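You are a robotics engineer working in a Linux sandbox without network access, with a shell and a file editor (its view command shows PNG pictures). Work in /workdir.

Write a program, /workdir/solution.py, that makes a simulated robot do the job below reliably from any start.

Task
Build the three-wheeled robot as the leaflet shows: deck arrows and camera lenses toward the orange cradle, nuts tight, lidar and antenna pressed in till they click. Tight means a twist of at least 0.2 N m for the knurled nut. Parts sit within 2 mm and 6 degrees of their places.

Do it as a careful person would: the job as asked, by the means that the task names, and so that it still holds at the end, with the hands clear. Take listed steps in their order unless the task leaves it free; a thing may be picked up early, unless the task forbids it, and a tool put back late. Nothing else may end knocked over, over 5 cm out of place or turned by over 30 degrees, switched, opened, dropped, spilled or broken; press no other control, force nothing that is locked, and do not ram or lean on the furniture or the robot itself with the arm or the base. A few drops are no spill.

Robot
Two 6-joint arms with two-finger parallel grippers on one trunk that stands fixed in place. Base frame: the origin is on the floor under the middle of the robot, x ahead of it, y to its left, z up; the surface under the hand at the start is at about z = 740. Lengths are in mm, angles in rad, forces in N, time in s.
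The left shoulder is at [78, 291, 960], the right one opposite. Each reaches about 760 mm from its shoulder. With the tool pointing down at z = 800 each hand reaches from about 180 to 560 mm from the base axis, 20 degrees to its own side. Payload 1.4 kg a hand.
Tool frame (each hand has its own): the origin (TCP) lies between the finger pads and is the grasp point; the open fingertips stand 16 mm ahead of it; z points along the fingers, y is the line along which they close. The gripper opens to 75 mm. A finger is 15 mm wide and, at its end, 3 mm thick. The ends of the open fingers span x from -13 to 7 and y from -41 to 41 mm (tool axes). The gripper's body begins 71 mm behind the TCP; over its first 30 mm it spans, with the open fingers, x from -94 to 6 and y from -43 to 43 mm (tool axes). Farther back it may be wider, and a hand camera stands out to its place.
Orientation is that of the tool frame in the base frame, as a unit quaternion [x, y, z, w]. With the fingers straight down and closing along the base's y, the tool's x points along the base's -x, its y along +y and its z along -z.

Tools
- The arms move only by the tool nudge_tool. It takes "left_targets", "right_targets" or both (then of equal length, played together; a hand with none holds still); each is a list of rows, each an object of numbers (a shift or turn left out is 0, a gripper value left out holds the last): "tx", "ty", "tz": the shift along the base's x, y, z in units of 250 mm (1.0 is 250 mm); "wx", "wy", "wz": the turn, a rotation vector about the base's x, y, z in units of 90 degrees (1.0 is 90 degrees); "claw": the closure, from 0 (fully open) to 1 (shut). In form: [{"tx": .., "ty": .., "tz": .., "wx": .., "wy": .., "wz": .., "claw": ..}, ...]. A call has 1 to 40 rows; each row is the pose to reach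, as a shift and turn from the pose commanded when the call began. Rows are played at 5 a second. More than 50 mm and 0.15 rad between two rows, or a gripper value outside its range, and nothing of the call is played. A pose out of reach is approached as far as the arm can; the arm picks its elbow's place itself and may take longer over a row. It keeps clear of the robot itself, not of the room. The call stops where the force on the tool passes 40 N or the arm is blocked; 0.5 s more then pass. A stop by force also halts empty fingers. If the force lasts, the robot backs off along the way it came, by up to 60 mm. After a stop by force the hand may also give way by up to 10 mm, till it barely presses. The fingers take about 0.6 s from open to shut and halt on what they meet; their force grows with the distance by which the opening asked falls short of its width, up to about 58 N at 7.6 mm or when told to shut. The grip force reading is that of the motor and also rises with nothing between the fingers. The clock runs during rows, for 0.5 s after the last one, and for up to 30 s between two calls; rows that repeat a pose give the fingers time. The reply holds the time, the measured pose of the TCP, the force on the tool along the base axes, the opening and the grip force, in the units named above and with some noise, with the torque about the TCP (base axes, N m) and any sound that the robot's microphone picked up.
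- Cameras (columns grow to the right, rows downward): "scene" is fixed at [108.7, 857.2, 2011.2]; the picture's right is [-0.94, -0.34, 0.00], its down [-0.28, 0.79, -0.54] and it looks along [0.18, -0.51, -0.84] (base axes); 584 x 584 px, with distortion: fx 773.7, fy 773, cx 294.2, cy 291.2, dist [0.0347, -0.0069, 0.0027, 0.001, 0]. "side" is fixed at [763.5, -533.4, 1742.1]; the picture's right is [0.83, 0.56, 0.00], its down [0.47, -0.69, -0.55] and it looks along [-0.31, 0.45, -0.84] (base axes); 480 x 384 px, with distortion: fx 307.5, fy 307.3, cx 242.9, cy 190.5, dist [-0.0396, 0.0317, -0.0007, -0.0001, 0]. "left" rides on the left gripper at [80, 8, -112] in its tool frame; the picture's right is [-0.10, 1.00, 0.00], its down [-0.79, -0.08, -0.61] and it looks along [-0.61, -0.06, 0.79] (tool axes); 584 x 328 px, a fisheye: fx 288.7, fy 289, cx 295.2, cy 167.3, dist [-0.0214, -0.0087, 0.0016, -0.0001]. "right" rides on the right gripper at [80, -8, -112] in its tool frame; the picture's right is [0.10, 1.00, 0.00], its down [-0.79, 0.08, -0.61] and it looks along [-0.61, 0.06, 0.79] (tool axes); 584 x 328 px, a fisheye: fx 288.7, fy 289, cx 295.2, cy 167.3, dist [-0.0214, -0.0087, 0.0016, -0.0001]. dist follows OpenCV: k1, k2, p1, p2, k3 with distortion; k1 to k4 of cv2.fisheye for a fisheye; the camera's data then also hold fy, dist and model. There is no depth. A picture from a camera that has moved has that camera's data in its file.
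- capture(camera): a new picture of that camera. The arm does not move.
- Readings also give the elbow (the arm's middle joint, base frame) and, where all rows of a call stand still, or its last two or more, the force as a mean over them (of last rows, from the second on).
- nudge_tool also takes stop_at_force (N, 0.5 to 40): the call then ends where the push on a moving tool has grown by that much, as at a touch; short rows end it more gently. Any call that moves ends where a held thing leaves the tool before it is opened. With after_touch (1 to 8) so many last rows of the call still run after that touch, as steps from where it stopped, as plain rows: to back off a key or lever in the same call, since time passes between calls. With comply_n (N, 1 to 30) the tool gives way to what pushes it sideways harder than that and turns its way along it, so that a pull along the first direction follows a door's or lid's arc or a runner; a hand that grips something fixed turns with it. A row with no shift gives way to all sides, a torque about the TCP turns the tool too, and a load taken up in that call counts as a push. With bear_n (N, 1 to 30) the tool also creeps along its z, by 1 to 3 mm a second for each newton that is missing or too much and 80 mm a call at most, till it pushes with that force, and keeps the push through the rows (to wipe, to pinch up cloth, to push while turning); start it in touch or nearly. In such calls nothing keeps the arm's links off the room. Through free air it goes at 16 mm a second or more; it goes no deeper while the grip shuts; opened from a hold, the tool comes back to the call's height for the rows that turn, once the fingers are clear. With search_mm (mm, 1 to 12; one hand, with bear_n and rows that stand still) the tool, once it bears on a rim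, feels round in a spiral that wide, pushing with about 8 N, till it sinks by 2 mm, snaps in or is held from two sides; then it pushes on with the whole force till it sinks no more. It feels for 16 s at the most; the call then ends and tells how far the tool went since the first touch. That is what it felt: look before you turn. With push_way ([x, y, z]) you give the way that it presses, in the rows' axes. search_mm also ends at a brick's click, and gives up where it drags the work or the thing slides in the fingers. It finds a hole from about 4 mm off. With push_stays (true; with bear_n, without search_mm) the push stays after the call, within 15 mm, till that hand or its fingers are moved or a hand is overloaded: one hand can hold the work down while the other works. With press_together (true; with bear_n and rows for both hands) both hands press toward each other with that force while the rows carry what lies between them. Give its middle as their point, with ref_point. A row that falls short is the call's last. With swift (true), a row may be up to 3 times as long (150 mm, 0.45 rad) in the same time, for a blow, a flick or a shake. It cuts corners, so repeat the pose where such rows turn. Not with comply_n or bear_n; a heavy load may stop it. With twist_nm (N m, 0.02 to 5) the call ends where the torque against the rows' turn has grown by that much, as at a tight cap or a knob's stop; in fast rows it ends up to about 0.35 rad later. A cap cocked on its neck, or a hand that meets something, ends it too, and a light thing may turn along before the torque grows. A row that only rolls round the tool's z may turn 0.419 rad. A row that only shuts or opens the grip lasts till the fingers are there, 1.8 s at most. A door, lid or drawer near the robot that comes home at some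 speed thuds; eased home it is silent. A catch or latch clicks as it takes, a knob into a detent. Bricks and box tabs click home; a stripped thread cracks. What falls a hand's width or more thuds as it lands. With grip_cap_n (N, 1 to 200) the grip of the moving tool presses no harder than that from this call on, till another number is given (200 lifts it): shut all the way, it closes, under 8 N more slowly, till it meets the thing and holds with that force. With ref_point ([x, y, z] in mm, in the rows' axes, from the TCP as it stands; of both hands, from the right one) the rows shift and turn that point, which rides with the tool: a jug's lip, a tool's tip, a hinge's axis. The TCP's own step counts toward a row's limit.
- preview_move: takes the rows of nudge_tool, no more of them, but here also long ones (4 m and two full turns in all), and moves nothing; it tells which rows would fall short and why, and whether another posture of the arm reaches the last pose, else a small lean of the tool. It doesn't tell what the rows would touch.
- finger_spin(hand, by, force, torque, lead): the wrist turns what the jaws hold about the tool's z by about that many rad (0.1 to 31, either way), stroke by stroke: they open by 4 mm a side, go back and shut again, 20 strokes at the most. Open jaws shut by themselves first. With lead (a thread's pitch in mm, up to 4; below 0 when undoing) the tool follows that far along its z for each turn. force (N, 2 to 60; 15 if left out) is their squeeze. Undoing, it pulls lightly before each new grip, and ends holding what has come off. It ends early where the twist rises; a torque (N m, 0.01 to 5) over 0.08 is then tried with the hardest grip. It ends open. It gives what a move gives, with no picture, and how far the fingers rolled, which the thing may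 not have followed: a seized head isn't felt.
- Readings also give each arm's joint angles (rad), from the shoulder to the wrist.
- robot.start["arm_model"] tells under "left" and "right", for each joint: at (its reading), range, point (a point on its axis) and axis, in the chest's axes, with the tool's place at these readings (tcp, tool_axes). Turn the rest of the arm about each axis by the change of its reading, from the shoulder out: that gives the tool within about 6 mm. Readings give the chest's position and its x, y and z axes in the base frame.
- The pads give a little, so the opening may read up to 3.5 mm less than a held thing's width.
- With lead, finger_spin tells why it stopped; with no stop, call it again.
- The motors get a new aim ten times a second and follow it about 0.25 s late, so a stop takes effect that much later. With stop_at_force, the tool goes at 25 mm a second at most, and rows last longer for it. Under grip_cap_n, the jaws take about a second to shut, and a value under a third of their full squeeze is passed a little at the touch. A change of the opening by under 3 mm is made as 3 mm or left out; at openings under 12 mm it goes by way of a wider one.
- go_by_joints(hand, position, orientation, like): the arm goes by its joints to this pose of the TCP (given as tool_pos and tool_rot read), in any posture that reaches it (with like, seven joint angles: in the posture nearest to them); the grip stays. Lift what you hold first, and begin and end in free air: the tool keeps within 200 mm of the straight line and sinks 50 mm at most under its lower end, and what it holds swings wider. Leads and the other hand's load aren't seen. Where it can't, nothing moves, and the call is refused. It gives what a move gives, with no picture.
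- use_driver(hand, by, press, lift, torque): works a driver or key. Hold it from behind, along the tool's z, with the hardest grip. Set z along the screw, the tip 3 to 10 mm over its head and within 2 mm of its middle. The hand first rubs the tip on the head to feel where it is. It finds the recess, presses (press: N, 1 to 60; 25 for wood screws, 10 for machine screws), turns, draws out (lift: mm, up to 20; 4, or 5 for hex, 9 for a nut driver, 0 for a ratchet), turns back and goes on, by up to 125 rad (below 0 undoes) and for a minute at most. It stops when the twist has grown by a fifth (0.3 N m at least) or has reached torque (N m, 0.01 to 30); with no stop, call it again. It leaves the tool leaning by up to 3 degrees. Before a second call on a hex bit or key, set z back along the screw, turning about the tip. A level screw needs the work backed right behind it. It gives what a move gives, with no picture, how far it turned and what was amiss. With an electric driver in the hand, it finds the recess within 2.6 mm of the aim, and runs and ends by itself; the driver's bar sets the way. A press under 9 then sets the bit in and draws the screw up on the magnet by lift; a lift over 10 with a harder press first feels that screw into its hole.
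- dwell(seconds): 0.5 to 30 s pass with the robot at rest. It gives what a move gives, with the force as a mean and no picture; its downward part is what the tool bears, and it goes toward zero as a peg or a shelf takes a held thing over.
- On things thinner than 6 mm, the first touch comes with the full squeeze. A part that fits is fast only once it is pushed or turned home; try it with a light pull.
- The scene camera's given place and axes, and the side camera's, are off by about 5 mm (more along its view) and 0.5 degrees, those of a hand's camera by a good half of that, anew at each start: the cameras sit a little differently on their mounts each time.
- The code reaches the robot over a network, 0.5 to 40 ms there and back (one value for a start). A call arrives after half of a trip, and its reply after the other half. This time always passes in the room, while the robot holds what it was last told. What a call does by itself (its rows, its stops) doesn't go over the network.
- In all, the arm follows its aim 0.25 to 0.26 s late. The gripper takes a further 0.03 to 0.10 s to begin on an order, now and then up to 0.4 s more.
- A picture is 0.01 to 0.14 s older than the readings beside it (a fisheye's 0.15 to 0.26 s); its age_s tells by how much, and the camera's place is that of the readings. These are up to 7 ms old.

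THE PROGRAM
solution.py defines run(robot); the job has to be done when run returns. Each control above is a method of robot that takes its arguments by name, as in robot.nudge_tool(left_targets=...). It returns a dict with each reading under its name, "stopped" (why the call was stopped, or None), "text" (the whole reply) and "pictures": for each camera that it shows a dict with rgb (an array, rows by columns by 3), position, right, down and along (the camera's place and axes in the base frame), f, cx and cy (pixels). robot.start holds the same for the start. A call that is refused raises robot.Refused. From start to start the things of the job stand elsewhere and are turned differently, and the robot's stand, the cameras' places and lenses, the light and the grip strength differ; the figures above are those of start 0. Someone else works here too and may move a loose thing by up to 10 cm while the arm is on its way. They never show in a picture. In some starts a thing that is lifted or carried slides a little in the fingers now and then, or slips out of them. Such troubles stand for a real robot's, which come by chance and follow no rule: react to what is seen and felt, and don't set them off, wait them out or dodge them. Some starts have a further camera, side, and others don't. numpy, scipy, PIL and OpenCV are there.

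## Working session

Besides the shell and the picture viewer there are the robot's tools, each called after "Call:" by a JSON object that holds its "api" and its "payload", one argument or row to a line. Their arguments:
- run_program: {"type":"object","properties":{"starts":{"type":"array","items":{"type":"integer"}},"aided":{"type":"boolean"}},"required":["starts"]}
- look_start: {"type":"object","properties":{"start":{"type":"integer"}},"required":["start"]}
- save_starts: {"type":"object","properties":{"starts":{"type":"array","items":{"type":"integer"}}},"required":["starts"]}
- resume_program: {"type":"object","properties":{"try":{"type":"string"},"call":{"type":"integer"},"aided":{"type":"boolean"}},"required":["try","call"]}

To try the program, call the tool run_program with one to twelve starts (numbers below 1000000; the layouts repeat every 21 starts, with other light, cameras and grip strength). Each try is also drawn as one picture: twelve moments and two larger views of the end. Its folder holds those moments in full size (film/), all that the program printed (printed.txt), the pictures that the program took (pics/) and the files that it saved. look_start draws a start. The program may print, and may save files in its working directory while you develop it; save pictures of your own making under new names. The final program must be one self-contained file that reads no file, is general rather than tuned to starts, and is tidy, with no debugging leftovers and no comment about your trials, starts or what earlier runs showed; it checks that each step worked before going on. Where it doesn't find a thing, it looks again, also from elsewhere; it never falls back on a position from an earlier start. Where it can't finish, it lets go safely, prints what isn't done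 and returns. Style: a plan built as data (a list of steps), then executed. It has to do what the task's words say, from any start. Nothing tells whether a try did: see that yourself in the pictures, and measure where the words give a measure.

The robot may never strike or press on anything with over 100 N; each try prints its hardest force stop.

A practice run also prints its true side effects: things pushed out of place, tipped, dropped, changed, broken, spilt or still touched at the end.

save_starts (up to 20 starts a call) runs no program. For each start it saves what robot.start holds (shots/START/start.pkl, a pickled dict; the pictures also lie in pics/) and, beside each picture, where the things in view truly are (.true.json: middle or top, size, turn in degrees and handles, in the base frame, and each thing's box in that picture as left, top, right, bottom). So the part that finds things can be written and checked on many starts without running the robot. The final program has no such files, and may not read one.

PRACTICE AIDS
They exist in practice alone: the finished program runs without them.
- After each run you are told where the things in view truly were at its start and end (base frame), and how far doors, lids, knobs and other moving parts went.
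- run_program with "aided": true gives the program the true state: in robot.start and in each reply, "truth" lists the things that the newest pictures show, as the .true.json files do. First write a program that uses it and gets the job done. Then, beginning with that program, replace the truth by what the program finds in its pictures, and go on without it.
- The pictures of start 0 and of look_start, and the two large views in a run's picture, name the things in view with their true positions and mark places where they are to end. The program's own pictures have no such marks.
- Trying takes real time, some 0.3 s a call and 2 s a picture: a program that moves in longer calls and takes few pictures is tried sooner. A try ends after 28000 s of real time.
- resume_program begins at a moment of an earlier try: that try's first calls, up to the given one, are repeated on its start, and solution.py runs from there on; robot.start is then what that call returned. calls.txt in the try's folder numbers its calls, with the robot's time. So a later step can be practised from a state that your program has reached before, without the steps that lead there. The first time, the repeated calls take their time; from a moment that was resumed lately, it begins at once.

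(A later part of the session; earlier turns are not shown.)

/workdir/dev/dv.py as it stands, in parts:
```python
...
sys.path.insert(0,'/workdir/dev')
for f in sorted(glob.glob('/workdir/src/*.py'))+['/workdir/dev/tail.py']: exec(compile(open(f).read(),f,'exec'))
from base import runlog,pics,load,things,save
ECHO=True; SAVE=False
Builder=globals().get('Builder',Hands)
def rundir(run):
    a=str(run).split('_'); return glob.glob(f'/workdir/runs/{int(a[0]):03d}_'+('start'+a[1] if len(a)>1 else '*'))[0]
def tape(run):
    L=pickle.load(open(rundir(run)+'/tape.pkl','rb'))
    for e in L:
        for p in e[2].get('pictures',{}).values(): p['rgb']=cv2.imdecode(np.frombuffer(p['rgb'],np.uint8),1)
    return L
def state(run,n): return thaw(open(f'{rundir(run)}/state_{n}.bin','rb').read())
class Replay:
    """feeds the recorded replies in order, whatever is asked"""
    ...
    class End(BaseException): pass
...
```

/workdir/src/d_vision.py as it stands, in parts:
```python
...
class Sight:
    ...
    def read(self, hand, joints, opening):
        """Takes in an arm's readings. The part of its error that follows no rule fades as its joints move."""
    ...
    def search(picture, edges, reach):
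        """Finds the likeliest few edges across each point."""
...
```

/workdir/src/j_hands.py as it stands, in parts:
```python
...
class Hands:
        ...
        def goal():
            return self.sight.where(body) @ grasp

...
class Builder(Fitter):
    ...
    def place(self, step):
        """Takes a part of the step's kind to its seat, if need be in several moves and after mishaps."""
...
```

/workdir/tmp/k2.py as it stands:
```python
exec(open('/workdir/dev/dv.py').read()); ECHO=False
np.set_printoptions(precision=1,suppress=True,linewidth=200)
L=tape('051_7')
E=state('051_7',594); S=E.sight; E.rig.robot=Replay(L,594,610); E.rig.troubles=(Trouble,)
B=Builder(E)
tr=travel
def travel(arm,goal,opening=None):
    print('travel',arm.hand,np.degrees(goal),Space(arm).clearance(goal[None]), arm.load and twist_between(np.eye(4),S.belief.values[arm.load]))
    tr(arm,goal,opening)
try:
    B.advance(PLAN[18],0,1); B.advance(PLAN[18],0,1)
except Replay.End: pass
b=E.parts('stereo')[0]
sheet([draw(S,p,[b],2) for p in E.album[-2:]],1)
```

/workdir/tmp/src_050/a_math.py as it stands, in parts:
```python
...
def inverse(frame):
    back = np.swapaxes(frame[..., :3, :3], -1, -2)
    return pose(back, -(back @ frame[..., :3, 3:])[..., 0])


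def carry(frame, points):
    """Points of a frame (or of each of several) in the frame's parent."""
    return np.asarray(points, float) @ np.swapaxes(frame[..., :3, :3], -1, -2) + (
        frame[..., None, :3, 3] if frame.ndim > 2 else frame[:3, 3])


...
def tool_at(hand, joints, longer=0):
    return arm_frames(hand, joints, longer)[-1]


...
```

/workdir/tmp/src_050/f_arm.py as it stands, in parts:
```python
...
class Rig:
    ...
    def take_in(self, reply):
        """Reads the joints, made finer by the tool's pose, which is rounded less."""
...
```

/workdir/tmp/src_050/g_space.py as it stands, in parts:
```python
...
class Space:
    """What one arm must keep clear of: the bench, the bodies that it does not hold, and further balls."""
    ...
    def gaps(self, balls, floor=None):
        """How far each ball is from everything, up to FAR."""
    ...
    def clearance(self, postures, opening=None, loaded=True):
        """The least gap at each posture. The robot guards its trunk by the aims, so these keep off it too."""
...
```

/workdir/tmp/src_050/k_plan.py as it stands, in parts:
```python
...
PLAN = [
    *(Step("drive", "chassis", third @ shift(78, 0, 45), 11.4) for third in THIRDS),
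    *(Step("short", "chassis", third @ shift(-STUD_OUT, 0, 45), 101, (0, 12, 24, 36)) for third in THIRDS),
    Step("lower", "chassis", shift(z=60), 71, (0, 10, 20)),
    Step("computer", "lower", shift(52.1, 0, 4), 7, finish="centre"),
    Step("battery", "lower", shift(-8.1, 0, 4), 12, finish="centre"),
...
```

```bash
cd /workdir && for s in 1 6 7; do echo "== $s"; grep -av "   fit\|TEXT\|candidate\|checkpoint\|  rub\|  inspect\|found nut\|hover\|approach\|  doubt" runs/051_start$s/notes.txt | cut -c1-210 | sed 's/  */ /g' | awk '/DROP antenna/{f=1} /=== STEP/{f=0} f{print}' | head -48; done; sed -n '/^class Kind/,$p;/^KINDS/,$p' src/c_parts.py | head -70
```

```text
== 1
[1214 2013s] DROP antenna [325.92 21.31 822.95] [-0.83 0.38 0.41]
[1216 2015s] TROUBLE dropped antenna 
[1218 2017s] relocate (antenna) ([327.04 23.27 854.61])
[1225 2028s] found antenna ([329.41 -4.73 748.17])
[1225 2032s] plan antenna direct inf best 18.28 pick 6.52 seat 0.46
[1225 2032s] move right 8.30 False [ 412.25 -483.14 746.26] [ 46.3 44.3 96.61 39.18 -4.51 -76.42] [-25.69 44.57 97.77 38.52 0.03 -70.68]
[1234 2045s] pick miss [ 0.61 0.9 -0.41 -0.01 -0.07 0.23] above 18.29 opening 24.30
[1236 2046s] gripped 8.40 8.30 52.90
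[1239 2051s] see (0.88) 0.54 0.87
[1242 2056s] see (0.95) 1.07 0.93
[1244 2059s] set down [ 0.13 0.12 -0.57 0.08 -0.27 -0.19]
[1249 2064s] plan antenna direct 2.64 best 2.64 pick 2.00 seat 0.46
[1249 2064s] move right 8.30 True [ 609.89 -253.98 765.63] [-50.06 48.52 103. 33.04 -29.64 84.17] [16.97 52.31 86.06 3.61 49.13 44. ]
[1256 2072s] pick miss [-0.64 -1.36 0.89 0.32 0.2 0.21] above 18.59 opening 24.30
[1258 2073s] gripped 8.40 8.30 53.20
[1261 2077s] see (0.87) 2.40 0.83
[1261 2077s] see (0.89) 3.63 0.83
[1261 2077s] see (0.89) 5.28 0.80
[1264 2085s] see (0.83) 1.85 0.80
[1264 2085s] see (0.81) 2.85 0.76
[1264 2086s] see (0.78) 3.58 0.72
[1269 2095s] see (0.88 0.94) 0.43 0.91
[1276 2104s] see (0.86 0.92) 0.34 0.88
[1276 2104s] missed [-6.73 4.79 -6.05 -0.62 5.62 0.03]
[1280 2110s] see (0.84 0.94) 0.66 0.88
[1284 2114s] see (0.87 0.94) 0.15 0.91
[1289 2123s] down [ 0.54 -0.59 -6.54 -0.28 -0.35 -0. ] 1.46 to 2.00 stride 4.53 lag [ 0.36 -1.69 0.42 -0.74 0.89 -0.72]
[1291 2129s] press 5 [ 600.84 -247.04 801.52] F (-1.90 -0.20 8.40) (0.03 -0.11 0.04) lag [-0.06 3.33 1.4 2.91 -3.1 0.01] 0
[1292 2131s] press 11 [ 598.35 -247.6 799.99] F (-0.80 0.00 14.10) (0.05 -0.13 -0.02) lag [-0.08 5.72 2.27 5.99 -6.35 -0.08] 0
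[1293 2132s] press 17 [ 595.65 -248.08 798.07] F (-2.30 -0.50 20.20) (0.06 -0.23 0.01) lag [-0.14 7.89 3.5 8.63 -9.82 -0.08] 0
[1294 2134s] press 23 [ 591.56 -249.03 791.42] F (-2.20 -2.50 24.40) (0.09 -0.40 0.04) lag [ -0.14 9.64 4.45 11.62 -12.86 0.06] 0
[1295 2135s] press 28 [ 590.59 -249.41 790.64] F (-3.00 -2.70 29.40) (0.04 -0.46 0.02) lag [ -0.1 11.55 5.46 14.14 -15.44 0.06] 0
[1296 2137s] TROUBLE the right arm was stopped: stopped in row 3 (right hand): the arm was blocked; the commanded pose is now the measured one 
[1302 2143s] see (0.86) 0.27 0.86
[1302 2143s] see (0.87) 0.69 0.86
[1302 2144s] see (0.86) 1.06 0.84
[1305 2152s] see (0.78) 0.77 0.77
[1305 2152s] see (0.79) 1.39 0.76
[1305 2152s] see (0.57) 7.45 0.45
[1307 2156s] set down [-4.14 -3.92 -2.21 -0.75 1.29 -0.08]
[1312 2161s] plan antenna direct 0.86 best 0.86 pick 0.56 seat 0.46
[1312 2161s] move right 8.30 True [ 609.91 -254.02 765.67] [ 36.09 41.46 95.01 39.09 -37.95 -81.83] [ 5.61 48.47 82.35 12.56 2.77 4.88]
[1320 2171s] pick miss [-0.16 0.92 0.61 -0.06 -0.13 -0.09] above 37.00 opening 24.30
[1322 2172s] gripped 8.70 8.30 52.50
[1325 2176s] see (0.83) 1.98 0.80
[1325 2176s] see (0.85) 4.00 0.78
[1325 2177s] see (0.88) 6.17 0.78
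[1328 2184s] see (0.89) 0.94 0.87
== 6
[560 1070s] DROP antenna [390.42 -71.11 832.77] [-0.98 0.11 0.18]
[562 1071s] TROUBLE dropped antenna 
[565 1075s] relocate (antenna) ([391.01 -70.15 865.44])
[571 1082s] found antenna ([439.4 -68.18 748.63])
[571 1091s] plan antenna direct 27.71 best 13.99 pick 2.85 seat 0.41
[571 1091s] move right 8.30 False [ 286.53 -494.84 746.26] [21.01 54.25 79.06 47.42 -3.64 72. ] [-27.22 29.07 125.46 26.33 0.57 -72.22]
[578 1101s] pick miss [-0.87 -0.47 0.05 -0.26 -0.39 0.28] above 17.24 opening 24.30
[580 1102s] gripped 12.20 8.30 59.10
[580 1102s] TROUBLE the fingers do not hold the antenna as meant 
[583 1112s] plan antenna direct 30.53 best 15.10 pick 3.47 seat 0.41
[583 1112s] move right 8.30 False [ 412.5 -141.26 746.26] [20.93 53.15 81.24 45.12 -3.86 71.98] [ 36.39 37.33 110.57 33. -0.52 -98.62]
[591 1121s] pick miss [ 0.8 -0.88 1.33 -0.18 0.29 0.05] above 17.20 opening 24.30
[593 1123s] gripped 8.40 8.30 59.00
[596 1126s] see (0.80) 2.34 0.76
[596 1126s] see (0.82) 3.67 0.76
[596 1127s] see (0.73) 3.73 0.67
[599 1134s] see (0.88) 1.72 0.85
[599 1134s] see (0.90) 3.21 0.84
[599 1136s] see (0.85) 2.48 0.81
[601 1139s] set down [ 1.22 0.01 -3.76 0.13 -0.08 0.38]
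[606 1145s] plan antenna direct 5.94 best 5.94 pick 3.24 seat 0.41
[606 1145s] move right 8.30 True [ 500.16 -244.92 766.55] [ 46.59 41.76 110.36 33.23 48.68 94.68] [ 28.36 45.35 104.84 24.53 44.34 -98.88]
[614 1154s] pick miss [ 1.74 0.67 1.06 -0.23 0.2 0.21] above 21.72 opening 24.30
[616 1155s] gripped 8.60 8.30 57.90
[619 1158s] see (0.56) 1.86 0.53
[619 1158s] see (0.57) 2.52 0.52
[619 1159s] see (0.50) 19.59 0.25
[622 1166s] see (0.65) 2.15 0.61
[622 1166s] see (0.80) 2.98 0.75
[622 1166s] see (0.74) 3.23 0.69
[627 1175s] see (0.74 None) 0.74 0.73
[627 1175s] see (None 0.74) 0.74 0.73
[627 1175s] see (0.72 None) 1.42 0.69
[627 1175s] see (None 0.72) 1.74 0.69
[627 1175s] see (0.71 None) 4.40 0.64
[627 1176s] see (None 0.61) 5.76 0.51
[633 1187s] down [ 0.23 -2.33 -4.58 -0.83 -0.04 -0. ] 3.42 to 2.00 stride 6.13 lag [ 0.47 -1.56 1.02 -2.11 0.81 0.68]
[635 1194s] press 5 [ 496.62 -238.89 806.99] F (0.00 -0.60 5.00) (0.06 -0.09 0.04) lag [ 0. 2.4 1.08 1.09 -4.49 0.13] 0
[636 1195s] press 11 [ 495.36 -239.22 804.84] F (-0.70 -0.30 11.50) (0.15 -0.16 0.23) lag [ 0.03 3.84 1.84 1.23 -9.58 0.15] 0
[637 1197s] press 17 [ 494.41 -239.19 802.77] F (1.30 -1.80 18.50) (0.03 -0.04 0.03) lag [ 0.02 5.32 2.65 1.62 -14.72 -0.07] 1
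[643 1202s] verify 0.32 [-0.04 -0.33 -0.1 -1.47 0.68 -0. ] 0.34 [-0.22 -0.88 -2.09 -1.91 0.78 -0. ]
[646 1207s] verify 0.66 [-0.1 3.3 -0.7 -0.31 0.37 -0. ] 0.60 [-1.48 4.33 -1.2 0.19 6.79 -0.01]
[649 1210s] verify 0.74 [-0.1 5.56 -0.65 0.01 0.07 -0. ] 0.74 [-1.8 7.16 -0.32 -0.18 1.09 -0. ]
[649 1210s] TROUBLE the antenna does not sit right 
[650 1214s] plan antenna direct 2.02 best 2.02 pick 1.81 seat 0.41
[650 1214s] move right 8.30 True [ 500.13 -244.91 766.51] [ 11.71 47.55 78.3 54.05 0.01 -66.53] [ 13.1 43.45 85.3 52.26 -0.05 -96.6 ]
[653 1218s] relocate (nut) ([ 416.39 -269.74 739.58])
[694 1268s] plan antenna direct 0.88 best 0.88 pick 0.80 seat 0.41
== 7
[1155 1838s] DROP antenna [ 303.03 -143.24 831.28] [0.86 0.25 0.45]
[1157 1840s] TROUBLE dropped antenna 
[1159 1842s] relocate (antenna) ([ 308.31 -135.42 848.47])
[1165 1849s] found antenna ([ 304.4 -143.83 747.35])
[1201 1894s] plan antenna direct 29.21 best 18.37 pick 9.67 seat 0.46
[1201 1894s] move right 8.30 False [ 367.52 -232.34 746.26] [ 37.26 42.1 103.85 38.66 -1.81 -22.38] [ 25.1 35.97 114.58 30.46 -0.48 -64.89]
[1208 1905s] pick miss [ 1.87 0.2 0.6 -0.14 0.54 -0.02] above 17.38 opening 24.30
[1210 1906s] gripped 8.20 8.30 50.70
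[1213 1910s] see (0.88) 3.08 0.83
[1213 1910s] see (0.89) 4.63 0.81
[1213 1910s] see (0.75) 3.62 0.69
[1216 1915s] see (0.85) 0.77 0.83
[1216 1915s] see (0.85) 1.73 0.82
[1216 1915s] see (0.85) 2.68 0.81
[1218 1918s] set down [-1.12 0.43 -4.01 0.02 0.23 0.24]
[1223 1923s] plan antenna direct 4.37 best 4.37 pick 2.09 seat 0.46
[1223 1923s] move right 8.30 True [ 601.34 -413.24 766.8 ] [ 37.91 40.62 114.14 27.26 23.09 -50.2 ] [-15.88 48.39 118.43 -59.97 -14.97 -4.62]
[1230 1930s] pick miss [-1.54 -2.29 1.98 0.32 -0.27 0.21] above 18.34 opening 24.30
[1235 1933s] gripped 7.80 8.30 51.10
[1238 1937s] see (0.87) 3.64 0.81
[1238 1937s] see (0.88) 4.95 0.80
[1238 1937s] see (0.89) 5.65 0.79
[1241 1945s] see (0.81) 1.11 0.79
[1241 1945s] see (0.82) 2.64 0.77
[1241 1946s] see (0.47) 15.47 0.22
[1246 1956s] see (0.83 0.90) 0.94 0.85
[1255 1970s] see (0.83 0.90) 0.28 0.86
[1255 1970s] missed [-2.93 3.97 -3.52 0.92 4.96 -0.01]
[1259 1975s] see (0.76 0.85) 0.32 0.80
[1265 1982s] see (0.71 0.84) 0.49 0.77
[1265 1983s] see (0.79 0.71) 0.50 0.74
[1265 1983s] see (0.72 0.83) 1.08 0.76
[1265 1983s] see (0.80 0.72) 1.18 0.74
[1265 1983s] see (0.72 0.82) 1.12 0.76
[1265 1983s] see (0.80 0.71) 1.32 0.74
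[1276 2007s] down [ 1.55 0.14 -7.32 -0.07 -0.52 0. ] 0.68 to 2.00 stride 4.86 lag [-0.27 1.26 0.58 -1.21 -0.26 -0.74]
[1278 2014s] press 5 [ 588.85 -414.26 806. ] F (-0.10 -0.10 6.50) (0.03 -0.08 0.01) lag [-0.02 2.93 1.52 6.85 0.59 0.02] 0
[1279 2016s] press 11 [ 586.9 -414.04 802.72] F (0.90 0.40 11.00) (0.05 -0.14 -0.05) lag [-0.04 5.16 2.79 14.1 0.98 0.01] 0
[1280 2017s] press 17 [ 583.95 -413.97 798.96] F (-2.80 0.60 19.30) (-0.09 0.11 -0.09) lag [ 0.01 7.37 3.83 21.62 1.44 0.03] 0
[1281 2019s] TROUBLE the right arm was stopped: stopped in row 5 (right hand): the arm was blocked (hand on something outside); the commanded pose is now the measured one 
[1287 2025s] see (0.87) 0.42 0.86
[1287 2025s] see (0.87) 0.86 0.85
[1287 2025s] see (0.87) 1.37 0.85
[1287 2025s] TROUBLE there is no place to set the antenna down 
[1290 2028s] see (0.86) 0.40 0.86
[1290 2028s] see (0.87) 1.06 0.85
[1290 2028s] see (0.87) 1.35 0.85
[1290 2028s] TROUBLE there is no place to set the antenna down 
class Kind:
    """What the bodies of one shape have in common: how they stand, the turns that don't matter, how they may fall."""
    name: str
    stances: np.ndarray
    turns: np.ndarray
    tumbles: tuple = ()
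    tilts: float = radians(2)
    raised: float = 1.0
    swing: float = np.pi


KINDS = {
KINDS = {
    "station": Kind("chassis in its jig", STATION[None], UPRIGHT),
    "station": Kind("chassis in its jig", STATION[None], UPRIGHT),
    "leaflet": Kind("leaflet", UPRIGHT, UPRIGHT, tilts=radians(0.01), raised=0, swing=0.6),
    "leaflet": Kind("leaflet", UPRIGHT, UPRIGHT, tilts=radians(0.01), raised=0, swing=0.6),
    "lower": Kind("lower deck", UPRIGHT, UPRIGHT, tilts=radians(6)),
    "lower": Kind("lower deck", UPRIGHT, UPRIGHT, tilts=radians(6)),
    "upper": Kind("upper deck", UPRIGHT, UPRIGHT, tilts=radians(6)),
    "upper": Kind("upper deck", UPRIGHT, UPRIGHT, tilts=radians(6)),
    "battery": Kind("battery", UPRIGHT, HALF_TURNS, TUMBLES),
    "battery": Kind("battery", UPRIGHT, HALF_TURNS, TUMBLES),
    "computer": Kind("computer", UPRIGHT, HALF_TURNS, TUMBLES),
    "computer": Kind("computer", UPRIGHT, HALF_TURNS, TUMBLES),
    "drive": Kind("drive unit", turn("y", radians([-11.3, -11.3, -11.3, 0])) @ turn("x", radians([0, -16, 16, 0])),
    "drive": Kind("drive unit", turn("y", radians([-11.3, -11.3, -11.3, 0])) @ turn("x", radians([0, -16, 16, 0])),
                  UPRIGHT, tuple(turn("y", radians(-11.3)) @ SIDES[:2]), radians(9)),
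                  UPRIGHT, tuple(turn("y", radians(-11.3)) @ SIDES[:2]), radians(9)),
    "lidar": Kind("lidar", turn("y", radians([0, 27])), ROUND, TUMBLES[::2], radians(5)),
    "lidar": Kind("lidar", turn("y", radians([0, 27])), ROUND, TUMBLES[::2], radians(5)),
    "antenna": Kind("antenna", np.array([np.eye(4), turn("y", radians(91))]), ROUND),
    "antenna": Kind("antenna", np.array([np.eye(4), turn("y", radians(91))]), ROUND),
    "long": Kind("long spacer", np.array([np.eye(4), LYING]), ROUND_BOTH_WAYS, tilts=radians(6)),
    "long": Kind("long spacer", np.array([np.eye(4), LYING]), ROUND_BOTH_WAYS, tilts=radians(6)),
    "nut": Kind("nut", UPRIGHT, ROUND, TUMBLES[::2]),
    "nut": Kind("nut", UPRIGHT, ROUND, TUMBLES[::2]),
    "stereo": Kind("stereo camera", UPRIGHT, UPRIGHT, SIDES),
    "stereo": Kind("stereo camera", UPRIGHT, UPRIGHT, SIDES),
    "short": Kind("short spacer", np.array([np.eye(4), LYING]), ROUND_BOTH_WAYS, tilts=radians(6)),
    "short": Kind("short spacer", np.array([np.eye(4), LYING]), ROUND_BOTH_WAYS, tilts=radians(6)),
}
}




def finger_balls():
def finger_balls():
    """Balls (x, y, z, radius) that fill the finger on the side of +y, its pad at y = 0."""
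    """Balls (x, y, z, radius) that fill the finger on the side of +y, its pad at y = 0."""
    balls = []
    balls = []
    for z in (14.5, 11, 7, 3, -2, -8, -15, -23, -32, -42, -52):
    for z in (14.5, 11, 7, 3, -2, -8, -15, -23, -32, -42, -52):
        back = np.interp(-z, (-16, 12.4, 40, 52), (-5, -29, -60, -96))
        back = np.interp(-z, (-16, 12.4, 40, 52), (-5, -29, -60, -96))
        radius = np.interp(-z, (-16, 12.4, 40, 52), (1.5, 3.7, 9.2, 12))
        radius = np.interp(-z, (-16, 12.4, 40, 52), (1.5, 3.7, 9.2, 12))
        count = int((7 - back - 2 * radius) / max(4, 1.5 * radius)) + 2
        count = int((7 - back - 2 * radius) / max(4, 1.5 * radius)) + 2
        balls += [(x, radius, z, radius) for x in np.linspace(back + radius, 7 - radius, count)]
        balls += [(x, radius, z, radius) for x in np.linspace(back + radius, 7 - radius, count)]
    return np.array(balls)
    return np.array(balls)




FINGER_BALLS = finger_balls()
```

```bash
cd /workdir && sed -n '/def lift/,$p' src/e_search.py; grep -n "^TUMBLES\|^SIDES\|^LYING\|^HALF_TURNS\|^ROUND\|^UPRIGHT" -A1 src/*.py; grep -n '"nut"' -A3 src/c_parts.py | head -20; sed -n '/^class Body/,/^class Sight/p' src/d_vision.py; cat tmp/p2.py tmp/i3.py
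```

```text
    def lift(kind, frames):
        return (frames[:, 2, :3] @ SHAPES[kind].corners.T).min(1) + frames[:, 2, 3] - BENCH

    def guesses(self, kind, material, count, stances):
        """Poses that put a point of this material on an unexplained pixel of its colour."""
        shape = SHAPES[kind]
        clues = [canvas.clues(material) for canvas in self.canvases]
        weights = np.concatenate([weight for _, weight in clues]).astype(float)
        if not len(weights):
            return np.zeros((0, 4, 4))
        pick = self.random.choice(len(weights), count, p=weights / weights.sum())
        ways = np.vstack([way for way, _ in clues])[pick]
        origins = np.repeat([canvas.camera[:3, 3] for canvas in self.canvases], [len(way) for way, _ in clues], 0)[pick]
        frames = turn("z", KINDS[kind].swing * self.random.uniform(-1, 1, count)) @ self.random.choice(stances, count)
        raised = self.random.exponential(30 if kind in self.hints else 8, count) * (self.random.random(count) < 0.3)
        on_top = self.random.random(count) < 0.5 * (kind in self.hints)
        beneath = np.clip((origins + ways)[:, 2] - BENCH, 0, STUD_TOP) * on_top
        frames[:, 2, 3] = KINDS[kind].raised * np.where(beneath > 12, beneath, raised) - self.lift(kind, frames)
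        ways = unit(ways)
        choices = self.random.choice(np.flatnonzero(shape.skin_materials == material), (count, 4))
        facing = np.einsum("nij,nkj,ni->nk", frames[:, :3, :3], shape.skin_normals[choices], ways)
        points = np.einsum("nij,nj->ni", frames[:, :3, :3], shape.skin[choices[np.arange(count), facing.argmin(1)]])
        run = (frames[:, 2, 3] + points[:, 2] - origins[:, 2]) / np.minimum(ways[:, 2], -0.05)
        frames[:, :2, 3] = (origins + ways * run[:, None] - points)[:, :2]
        return frames

    def shaken(self, kind, frames, size, count):
        """So many poses near each of these, the first being the pose itself."""
        shape, known = SHAPES[kind], KINDS[kind]
        sigma = np.array([shape.radius, shape.radius, 25 * known.raised, 5 * known.tilts, 5 * known.tilts, 1.5]) * size
        twists = self.random.normal(size=(len(frames), count, 6)) * sigma
        twists *= self.random.random(twists.shape) < 0.6
        twists[:, 0] = 0
        twists, frames = twists.reshape(-1, 6), frames.repeat(count, 0)
        out = self.turned(kind, frames, spin(twists[:, 3:]))
        out[:, :3, 3] += twists[:, :3]
        lift = self.lift(kind, out)
        out[:, 2, 3] -= np.where((lift < 0) | (self.random.random(len(out)) < 0.2) & twists.any(1), lift, 0)
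        return out

    @staticmethod
    def turned(kind, frames, rotations):
        middle = SHAPES[kind].middle
        turned = rotations @ frames[..., :3, :3]
        return pose(turned, frames[..., :3, 3] + (frames[..., :3, :3] - turned) @ middle)

    def refined(self, kind, frames, rounds):
        for keep, size, count in rounds:
            tried = self.shaken(kind, frames[:keep], size, 28)
            merit = self.merit(kind, tried, count)[0].reshape(-1, 28)
            frames = tried.reshape(-1, 28, 4, 4)[np.arange(len(merit)), merit.argmax(1)][np.argsort(-merit.max(1))]
        return frames

    def distinct(self, kind, frames, apart, angle, count):
        """The first few of these poses that differ from all before them in place or in a turn that matters."""
        chosen = frames[:1]
        for frame in frames[1:]:
            traces = np.einsum("nij,kij->nk", chosen[:, :3, :3], (frame @ KINDS[kind].turns)[:, :3, :3]).max(1)
            near = norm(chosen[:, :3, 3] - frame[:3, 3], axis=1) < apart
            if len(chosen) < count and not (near & (traces > 1 + 2 * np.cos(angle))).any():
                chosen = np.concatenate([chosen, frame[None]])
        return chosen

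    def candidates(self, kind, tumbled, barred=(), least=0):
        """The likeliest few poses of one more body of this kind, away from the barred places, with their gains."""
        known, radius, areas = KINDS[kind], SHAPES[kind].radius, SHAPES[kind].material_areas
        stances = np.array([*known.stances, *known.tumbles]) if tumbled else known.stances
        materials = np.flatnonzero((areas > 0.08 * areas.max()) & (np.arange(len(areas)) != MATERIAL["unknown"]))
        guesses = [self.guesses(kind, material, 1400 // len(materials), stances) for material in materials]
        frames = np.concatenate([*guesses, self.hints.get(kind, np.zeros((0, 4, 4)))])
        for place in barred:
            frames = frames[norm(frames[:, :3, 3] - place, axis=1) > 1.5 * radius]
        if not len(frames):
            return []
        frames = self.distinct(kind, frames[np.argsort(-self.merit(kind, frames, 48)[0])[:300]], radius, 0.9, 18)
        frames = self.refined(kind, frames, [(18, 0.25, 64), (14, 0.15, 96)])
        frames = self.refined(kind, self.distinct(kind, frames, radius / 2, 0.4, 6), [(6, 0.1, 128), (6, 0.05, 200)])
        if len(known.turns) < len(ROUND):
            turns, first = turn("z", np.linspace(-1, 1, 90) * known.swing), frames[0, :3, :3]
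            around = np.concatenate([self.turned(kind, frames[:1], axes @ turns[:, :3, :3] @ axes.T)
                                     for axes in (np.eye(3), first)])
            around = around[np.argsort(-self.merit(kind, around, 400)[0])]
            frames = np.concatenate([frames[:4], self.distinct(kind, around, radius, 0.4, 4)])
        frames = self.refined(kind, frames, [(8, 0.06, 300), (6, 0.04, 400)])
        frames = self.refined(kind, self.distinct(kind, frames, radius / 2, 0.4, 4), [(4, 0.025, 400), (4, 0.015, 400)])
        return [(frame, gain) for frame, gain, per_pixel in zip(frames, *self.merit(kind, frames, 700))
                if gain > least + 40 and per_pixel > 0.1]

    def fitted(self, kind, frame, most):
        """Adds a body and fits it to the pictures that show it best; gives it with the share of its edges found."""
        known, size = KINDS[kind], 2 + SHAPES[kind].radius / 40
        tilt = np.degrees(known.tilts)
        body = self.sight.add(kind, frame, spread(size, size, 0.1 + 3 * known.raised, tilt, tilt, 4))
        areas = np.array([canvas.gains(body.shape, frame[None], 100)[1, 0] for canvas in self.canvases])
        pictures = [self.canvases[k].picture for k in np.argsort(-areas)[:most] if areas[k] > 15]
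        shares = [self.sight.fit(picture, body, 0.33) for picture in pictures]
        shares = [share for share in shares if share is not None]
        return body, sum(shares) / (len(shares) + 0.2)

    def find(self, kind):
        """Adds the likeliest body of this kind, by colours and edges, to the belief; None if there is no likely one.

        A part that is being handled may have tumbled, which is believed only if that also suits the colours better.
        """
        sight, tried, handled = self.sight, [], kind in self.hints
        for attempt in range(3):
            least = max((gain for share, gain, _ in tried if share > 0.36), default=0)
            barred = [frame[:3, 3] for *_, frame in tried if attempt == 2]
            for frame, gain in self.candidates(kind, attempt == 1, barred, least):
                before = sight.belief.copy()
                body, share = self.fitted(kind, frame, 4)
                tried.append((share * (share > 0.55 or attempt != 1), gain, sight.where(body)))
                note("  candidate", kind, frame[:3, 3], frame[2, :3], gain, share)  #dbg
                sight.forget(body)
                sight.belief = before
                if share > 0.66 and not handled:
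                    break
            share, _, frame = max(tried, key=lambda trial: trial[0] + 0.1 * np.log(trial[1]), default=(0, 0, None))
            if share > 0.36 and (attempt or not handled):
                body, _ = self.fitted(kind, frame, 8)
                body.doubtful = handled or kind == "drive" and frame[2, 2] < 0.99
                for canvas in self.canvases:
                    canvas.paint(sight, body)
                return body
        return None
src/c_parts.py:6:LYING = turn("y", np.pi / 2)
src/c_parts.py-7-BENCH_AREA = np.array([(-235, -620), (465, 615)])
--
src/c_parts.py:114:UPRIGHT = np.eye(4)[None]
src/c_parts.py:115:SIDES = (*turn("x", radians([90, 270])), *turn("y", radians([90, 270])))
src/c_parts.py:116:TUMBLES = (*SIDES, turn("x", np.pi))
src/c_parts.py:117:ROUND = turn("z", np.arange(24) * np.pi / 12)
src/c_parts.py:118:HALF_TURNS = turn("z", np.array([0, np.pi]))
src/c_parts.py:119:ROUND_BOTH_WAYS = np.concatenate([ROUND, ROUND @ turn("x", np.pi)])
src/c_parts.py-120-
96:    "nut": [cylinder(13.1, 6.3, 17, "brass"), cylinder(6.8, 0, 6.3, "brass"),
97-            cylinder(2.8, -0.05, 17.05, "hole", sides=12)],
98-    "battery": [box((-17.65, 17.65), (-35.5, 35.5), (0, 30), "yellow"), box((-12, 12), (-25, 25), (1, 30.1), "label")],
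99-    "computer": [box((-16.5, 16.5), (-27.6, 27.6), (0, 16.7), "purple"),
--
146:    "nut": Kind("nut", UPRIGHT, ROUND, TUMBLES[::2]),
147-    "stereo": Kind("stereo camera", UPRIGHT, UPRIGHT, SIDES),
148-    "short": Kind("short spacer", np.array([np.eye(4), LYING]), ROUND_BOTH_WAYS, tilts=radians(6)),
149-}
class Body:
    """A rigid thing. Its pose is a block of the belief, in the base frame or in that of the hand that holds it.

    doubtful: it may lie another way up than is believed. faced: its front has been told from its back.
    """
    kind: str
    shape: Shape
    hand: str = None
    seated: bool = False
    doubtful: bool = False
    faced: bool = False

    @property
    def name(self):
        return KINDS[self.kind].name


@dataclass
class Posture:
    """An arm as it was read, and the factors by which the blocks of its error model turn its joints."""
    hand: str
    joints: np.ndarray
    tool: np.ndarray
    factors: dict


@dataclass
class Edges:
    """Points on a body's visible edges, with the edges found across each of them in a picture."""
    index: np.ndarray
    pixels: np.ndarray
    normals: np.ndarray
    slopes: np.ndarray
    steps: np.ndarray
    filters: np.ndarray
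    trust: np.ndarray
    offsets: np.ndarray = None
    scores: np.ndarray = None


class Sight:
import sys,re
exec(open('/workdir/dev/dv.py').read()); ECHO=False
P=None; Y=lambda a:turn('y',radians(a)); X=lambda a:turn('x',radians(a))
cases={'s':[('stereo',18,Y(90)),('stereo',18,Y(-90)),('stereo',18,Y(180))],'b':[('battery',8,Y(90)),('battery',8,Y(180)),('computer',7,Y(90)),('computer',7,Y(180))],'n':[('nut',13,X(180)),('nut',13,X(90)),('lidar',17,X(180)),('lidar',17,X(90))]}
for kind,k,T in sum((cases[c] for c in sys.argv[1]),[]):
    res=[]
    for s in (322,325,334):
      run=f'048_{s}'; cp=int(re.search(rf'\[(\d+) \d+s\] === STEP {k} ',open(rundir(run)+'/notes.txt').read())[1]); eyes=state(run,cp); S=eyes.sight
      if P is None: B=P=Builder(eyes)
      B.eyes,B.rig,B.sight,B.planner.rig,B.planner.sight=eyes,eyes.rig,S,eyes.rig,S
      b=B.candidates(PLAN[k])[0]; spots,_=B.planner.spots(b)
      for j in range(2):
        f=turn('z',S.random.uniform(0,6.3))@T; f[:2,3]=spots[S.random.integers(len(spots)),0,:2,3]; f[2,3]=-Search.lift(kind,f[None])[0]; S.belief.values[b]=f; t=time.time(); seq=''
        for n in range(5):
            m=B.planner.plan(b,*B.seat_frames(PLAN[k]),PLAN[k].entry+14,0)
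            seq+='-' if not m else f"{m.width:.0f}{'F' if m.final else '>%.0f '%np.degrees(np.arccos(m.target[2,2].clip(-1,1)))}"
            if not m or m.final or m.target[2,2]>.7: break
            g=m.target.copy(); ax=unit(np.cross(g[:3,2],UP)); g=Search.turned(kind,g,spin(ax*(np.arccos(g[2,2])-np.pi/2))); g[2,3]-=Search.lift(kind,g[None])[0]; S.belief.values[b]=g
        res.append(seq+' %.0fs'%(time.time()-t))
    print(kind,T[2,:3].round(),res,flush=True)
exec(open('/workdir/dev/dv.py').read()); ECHO=False
import re
part=int(sys.argv[1]); rows=[]
for d in sorted(glob.glob('/workdir/runs/050_*')):
    for l in open(d+'/notes.txt'):
        m=re.match(r'\[(\d+) .*SAMPLE \w+ (\w+) \[',l)
        if m and m[2] in sys.argv[2:]: rows.append((m[2],'050_'+d.split('start')[-1],int(m[1])))
for kind,run,n in sorted(rows)[part::2]:
    E=state(run,n); S=E.sight; body,t=E.sample
    if body not in S.bodies: continue
    P=E.album[-2:]; f=S.where(body); E.look_again=lambda t,ps,s:P[len(ps)]
    _NOTES.clear(); E.inspect(body); g=S.where(body)
    ms=[float(l.split()[-1]) for l in _NOTES if '  inspect' in l]
    near=t and norm(np.array(t['centre'])-f[:3,3])<30
    print(kind,run,n,f[2,:3].round(1),'->',g[2,:3].round(2),'truth',t['tilt'] if near else '?',' '.join('%2.0f'%(100*m) for m in ms),flush=True)
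```

```bash
cd /workdir && nproc && cat >> tmp/k2.py <<'EOF'
arm=E.rig.arms['right']; g=radians([-11.1,40.7,143.2,-75.4,-10.3,-2.3])
def show(q):
    balls=arm.balls(q[None])[0]; gaps=Space(arm).gaps(balls); loc=carry(inverse(arm.tool_at(q)),balls[:,:3])
    print('tool',arm.tool_at(q)[:3,3])
    for k in np.argsort(gaps)[:4]: print(k,len(balls),balls[k],loc[k],gaps[k])
show(g)
E.rig.take_in(L[611][2]); print(np.degrees(arm.joints)); show(arm.joints)
EOF
python tmp/k2.py | tail -12; sed -n '/^FINGER_BALLS/,$p' src/c_parts.py
cat > tmp/k3.py <<'EOF'
import sys,re
src=open('/workdir/dev/dv.py').read().replace('/workdir/src/','/workdir/tmp/src_047/'); exec(src); ECHO=False
np.set_printoptions(precision=1,suppress=True,linewidth=200)
tr=travel; out=[]
def travel(arm,goal,opening=None):
    if np.isfinite(goal).all():
        balls=arm.balls(goal[None],max(arm.opening,opening or 0),False)[0]; gaps=Space(arm).gaps(balls)
        room=Space(arm).clearance(goal[None],max(arm.opening,opening or 0),False)[0]
        if room<15: out.append('%s%s:%.0f/%.0f'%(PLAN[k].kind,'+' if arm.load else '',room,gaps[balls[:,3]>8].min()))
    tr(arm,goal,opening)
for run in sys.argv[1:]:
    L=tape(run); txt=open(rundir(run)+'/notes.txt').read(); B=None; out=[]
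    for k in range(19):
        cp=int(re.search(rf'\[(\d+) \d+s\] === STEP {k} ',txt)[1]); E=state(run,cp); E.rig.robot=Replay(L,cp); E.rig.troubles=(Trouble,)
        if B is None: B=Builder(E)
        B.eyes,B.rig,B.sight,B.planner.rig,B.planner.sight=E,E.rig,E.sight,E.rig,E.sight
        def stop(*a): raise Replay.End()
        B.watch=stop
        try: B.place(PLAN[k])
        except Replay.End: pass
        except AssertionError as e: out.append(f'(div {k})')
    print(run,*out,flush=True)
EOF
(timeout 500 python tmp/k3.py 048_320 048_322 > tmp/k3a.txt 2>&1 &) ; timeout 500 python tmp/k3.py 048_333 048_339; cat tmp/k3a.txt
```

```text
2
travel right [-11.1  40.7 143.2 -75.4 -10.3  -2.3] [-5.2] [22.7 -1.  20.7 -2.5  0.   1.9]
tool [ 500.  -360.8  804.5]
173 278 [ 365.9 -366.6  759.9   18.8] [  82.   -8. -115.] -5.5394
226 278 [ 522.  -392.8  776.7    3. ] [ 19.4 -32.3  29.4] 10.411217
237 278 [ 522.9 -376.1  776.7    3. ] [ 19.6 -15.6  30.2] 10.421608
243 278 [ 511.8 -389.5  776.8    3. ] [ 22.5 -29.1  19.6] 10.428034
[-11.2  37.4 143.7 -69.5 -10.4  -3.2]
tool [ 493.6 -360.3  805.2]
173 278 [ 357.3 -367.2  767.7   18.8] [  82.   -8. -115.] -11.104961
260 278 [ 515.3 -331.1  776.     3. ] [20.4 28.8 30.5] 9.806986
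256 278 [ 516.3 -356.   776.1    3. ] [19.6  4.  31.4] 9.8397255
242 278 [ 515.6 -346.2  776.1    3. ] [20.  13.8 30.7] 9.843727
FINGER_BALLS = finger_balls()
PALM_BALLS = np.array([(x, y, -66, 12) for x in np.linspace(-85, -2, 6) for y in np.linspace(-32, 32, 5)]
                      + [(x, y, -88, 14) for x in np.linspace(-80, -8, 4) for y in (-29, 0, 29)]
                      + [(-44, 0, z, 31) for z in (-110, -135, -165)] + [(x, 0, -114, 7) for x in range(0, 70, 12)])


def hand_balls(hand, opening):
    """Balls that fill a hand, in its tool frame. They swell away from the tips, where the hand's place is less sure."""
    one = FINGER_BALLS + (0, opening / 2, 0, 0)
    balls = np.vstack([one, one * (1, -1, 1, 1), PALM_BALLS, (82, -8 * SIDE[hand], -115, 16)])
    balls[:, 3] += 0.025 * np.maximum(np.hypot(balls[:, 0], balls[:, 2]) - 30, 0)
    return balls


def link_balls(hand, joints):
    """Balls along the wrist and the arm, in the base frame."""
    frames = arm_frames(hand, joints)
    along = [(3, [(-64, 0, 72, 40), (0, 0, 30, 38), (0, 0, 0, 42)]),
             (2, [(0, 0, 0, 50), (-55, 0, 45, 52), *((-60, 0, z, 44) for z in (100, 150, 200))]),
             (1, [(0, 0, 264 * u, 48) for u in (0.55, 0.78)])]
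    return np.concatenate([placed(frames[link], np.array(balls, float)) for link, balls in along], -2)


def placed(frame, balls):
    middles = carry(frame, balls[:, :3])
    return np.concatenate([middles, np.broadcast_to(balls[:, 3:], middles.shape[:-1] + (1,))], -1)


048_333 drive+:7/7 drive+:11/11 short:12/12 computer+:11/17 long:8/45 long:8/14 nut:3/3 antenna:15/29 lidar+:13/13 stereo+:13/31
048_339 drive+:11/28 drive+:10/10 long:8/31 long:10/39 long:8/35 nut:7/7 antenna:15/34
048_320 drive+:11/18 drive+:13/23 short:10/36 computer+:15/18 long:8/44 nut:13/13 antenna:15/32 lidar:13/36 lidar+:13/13 stereo+:14/28
```

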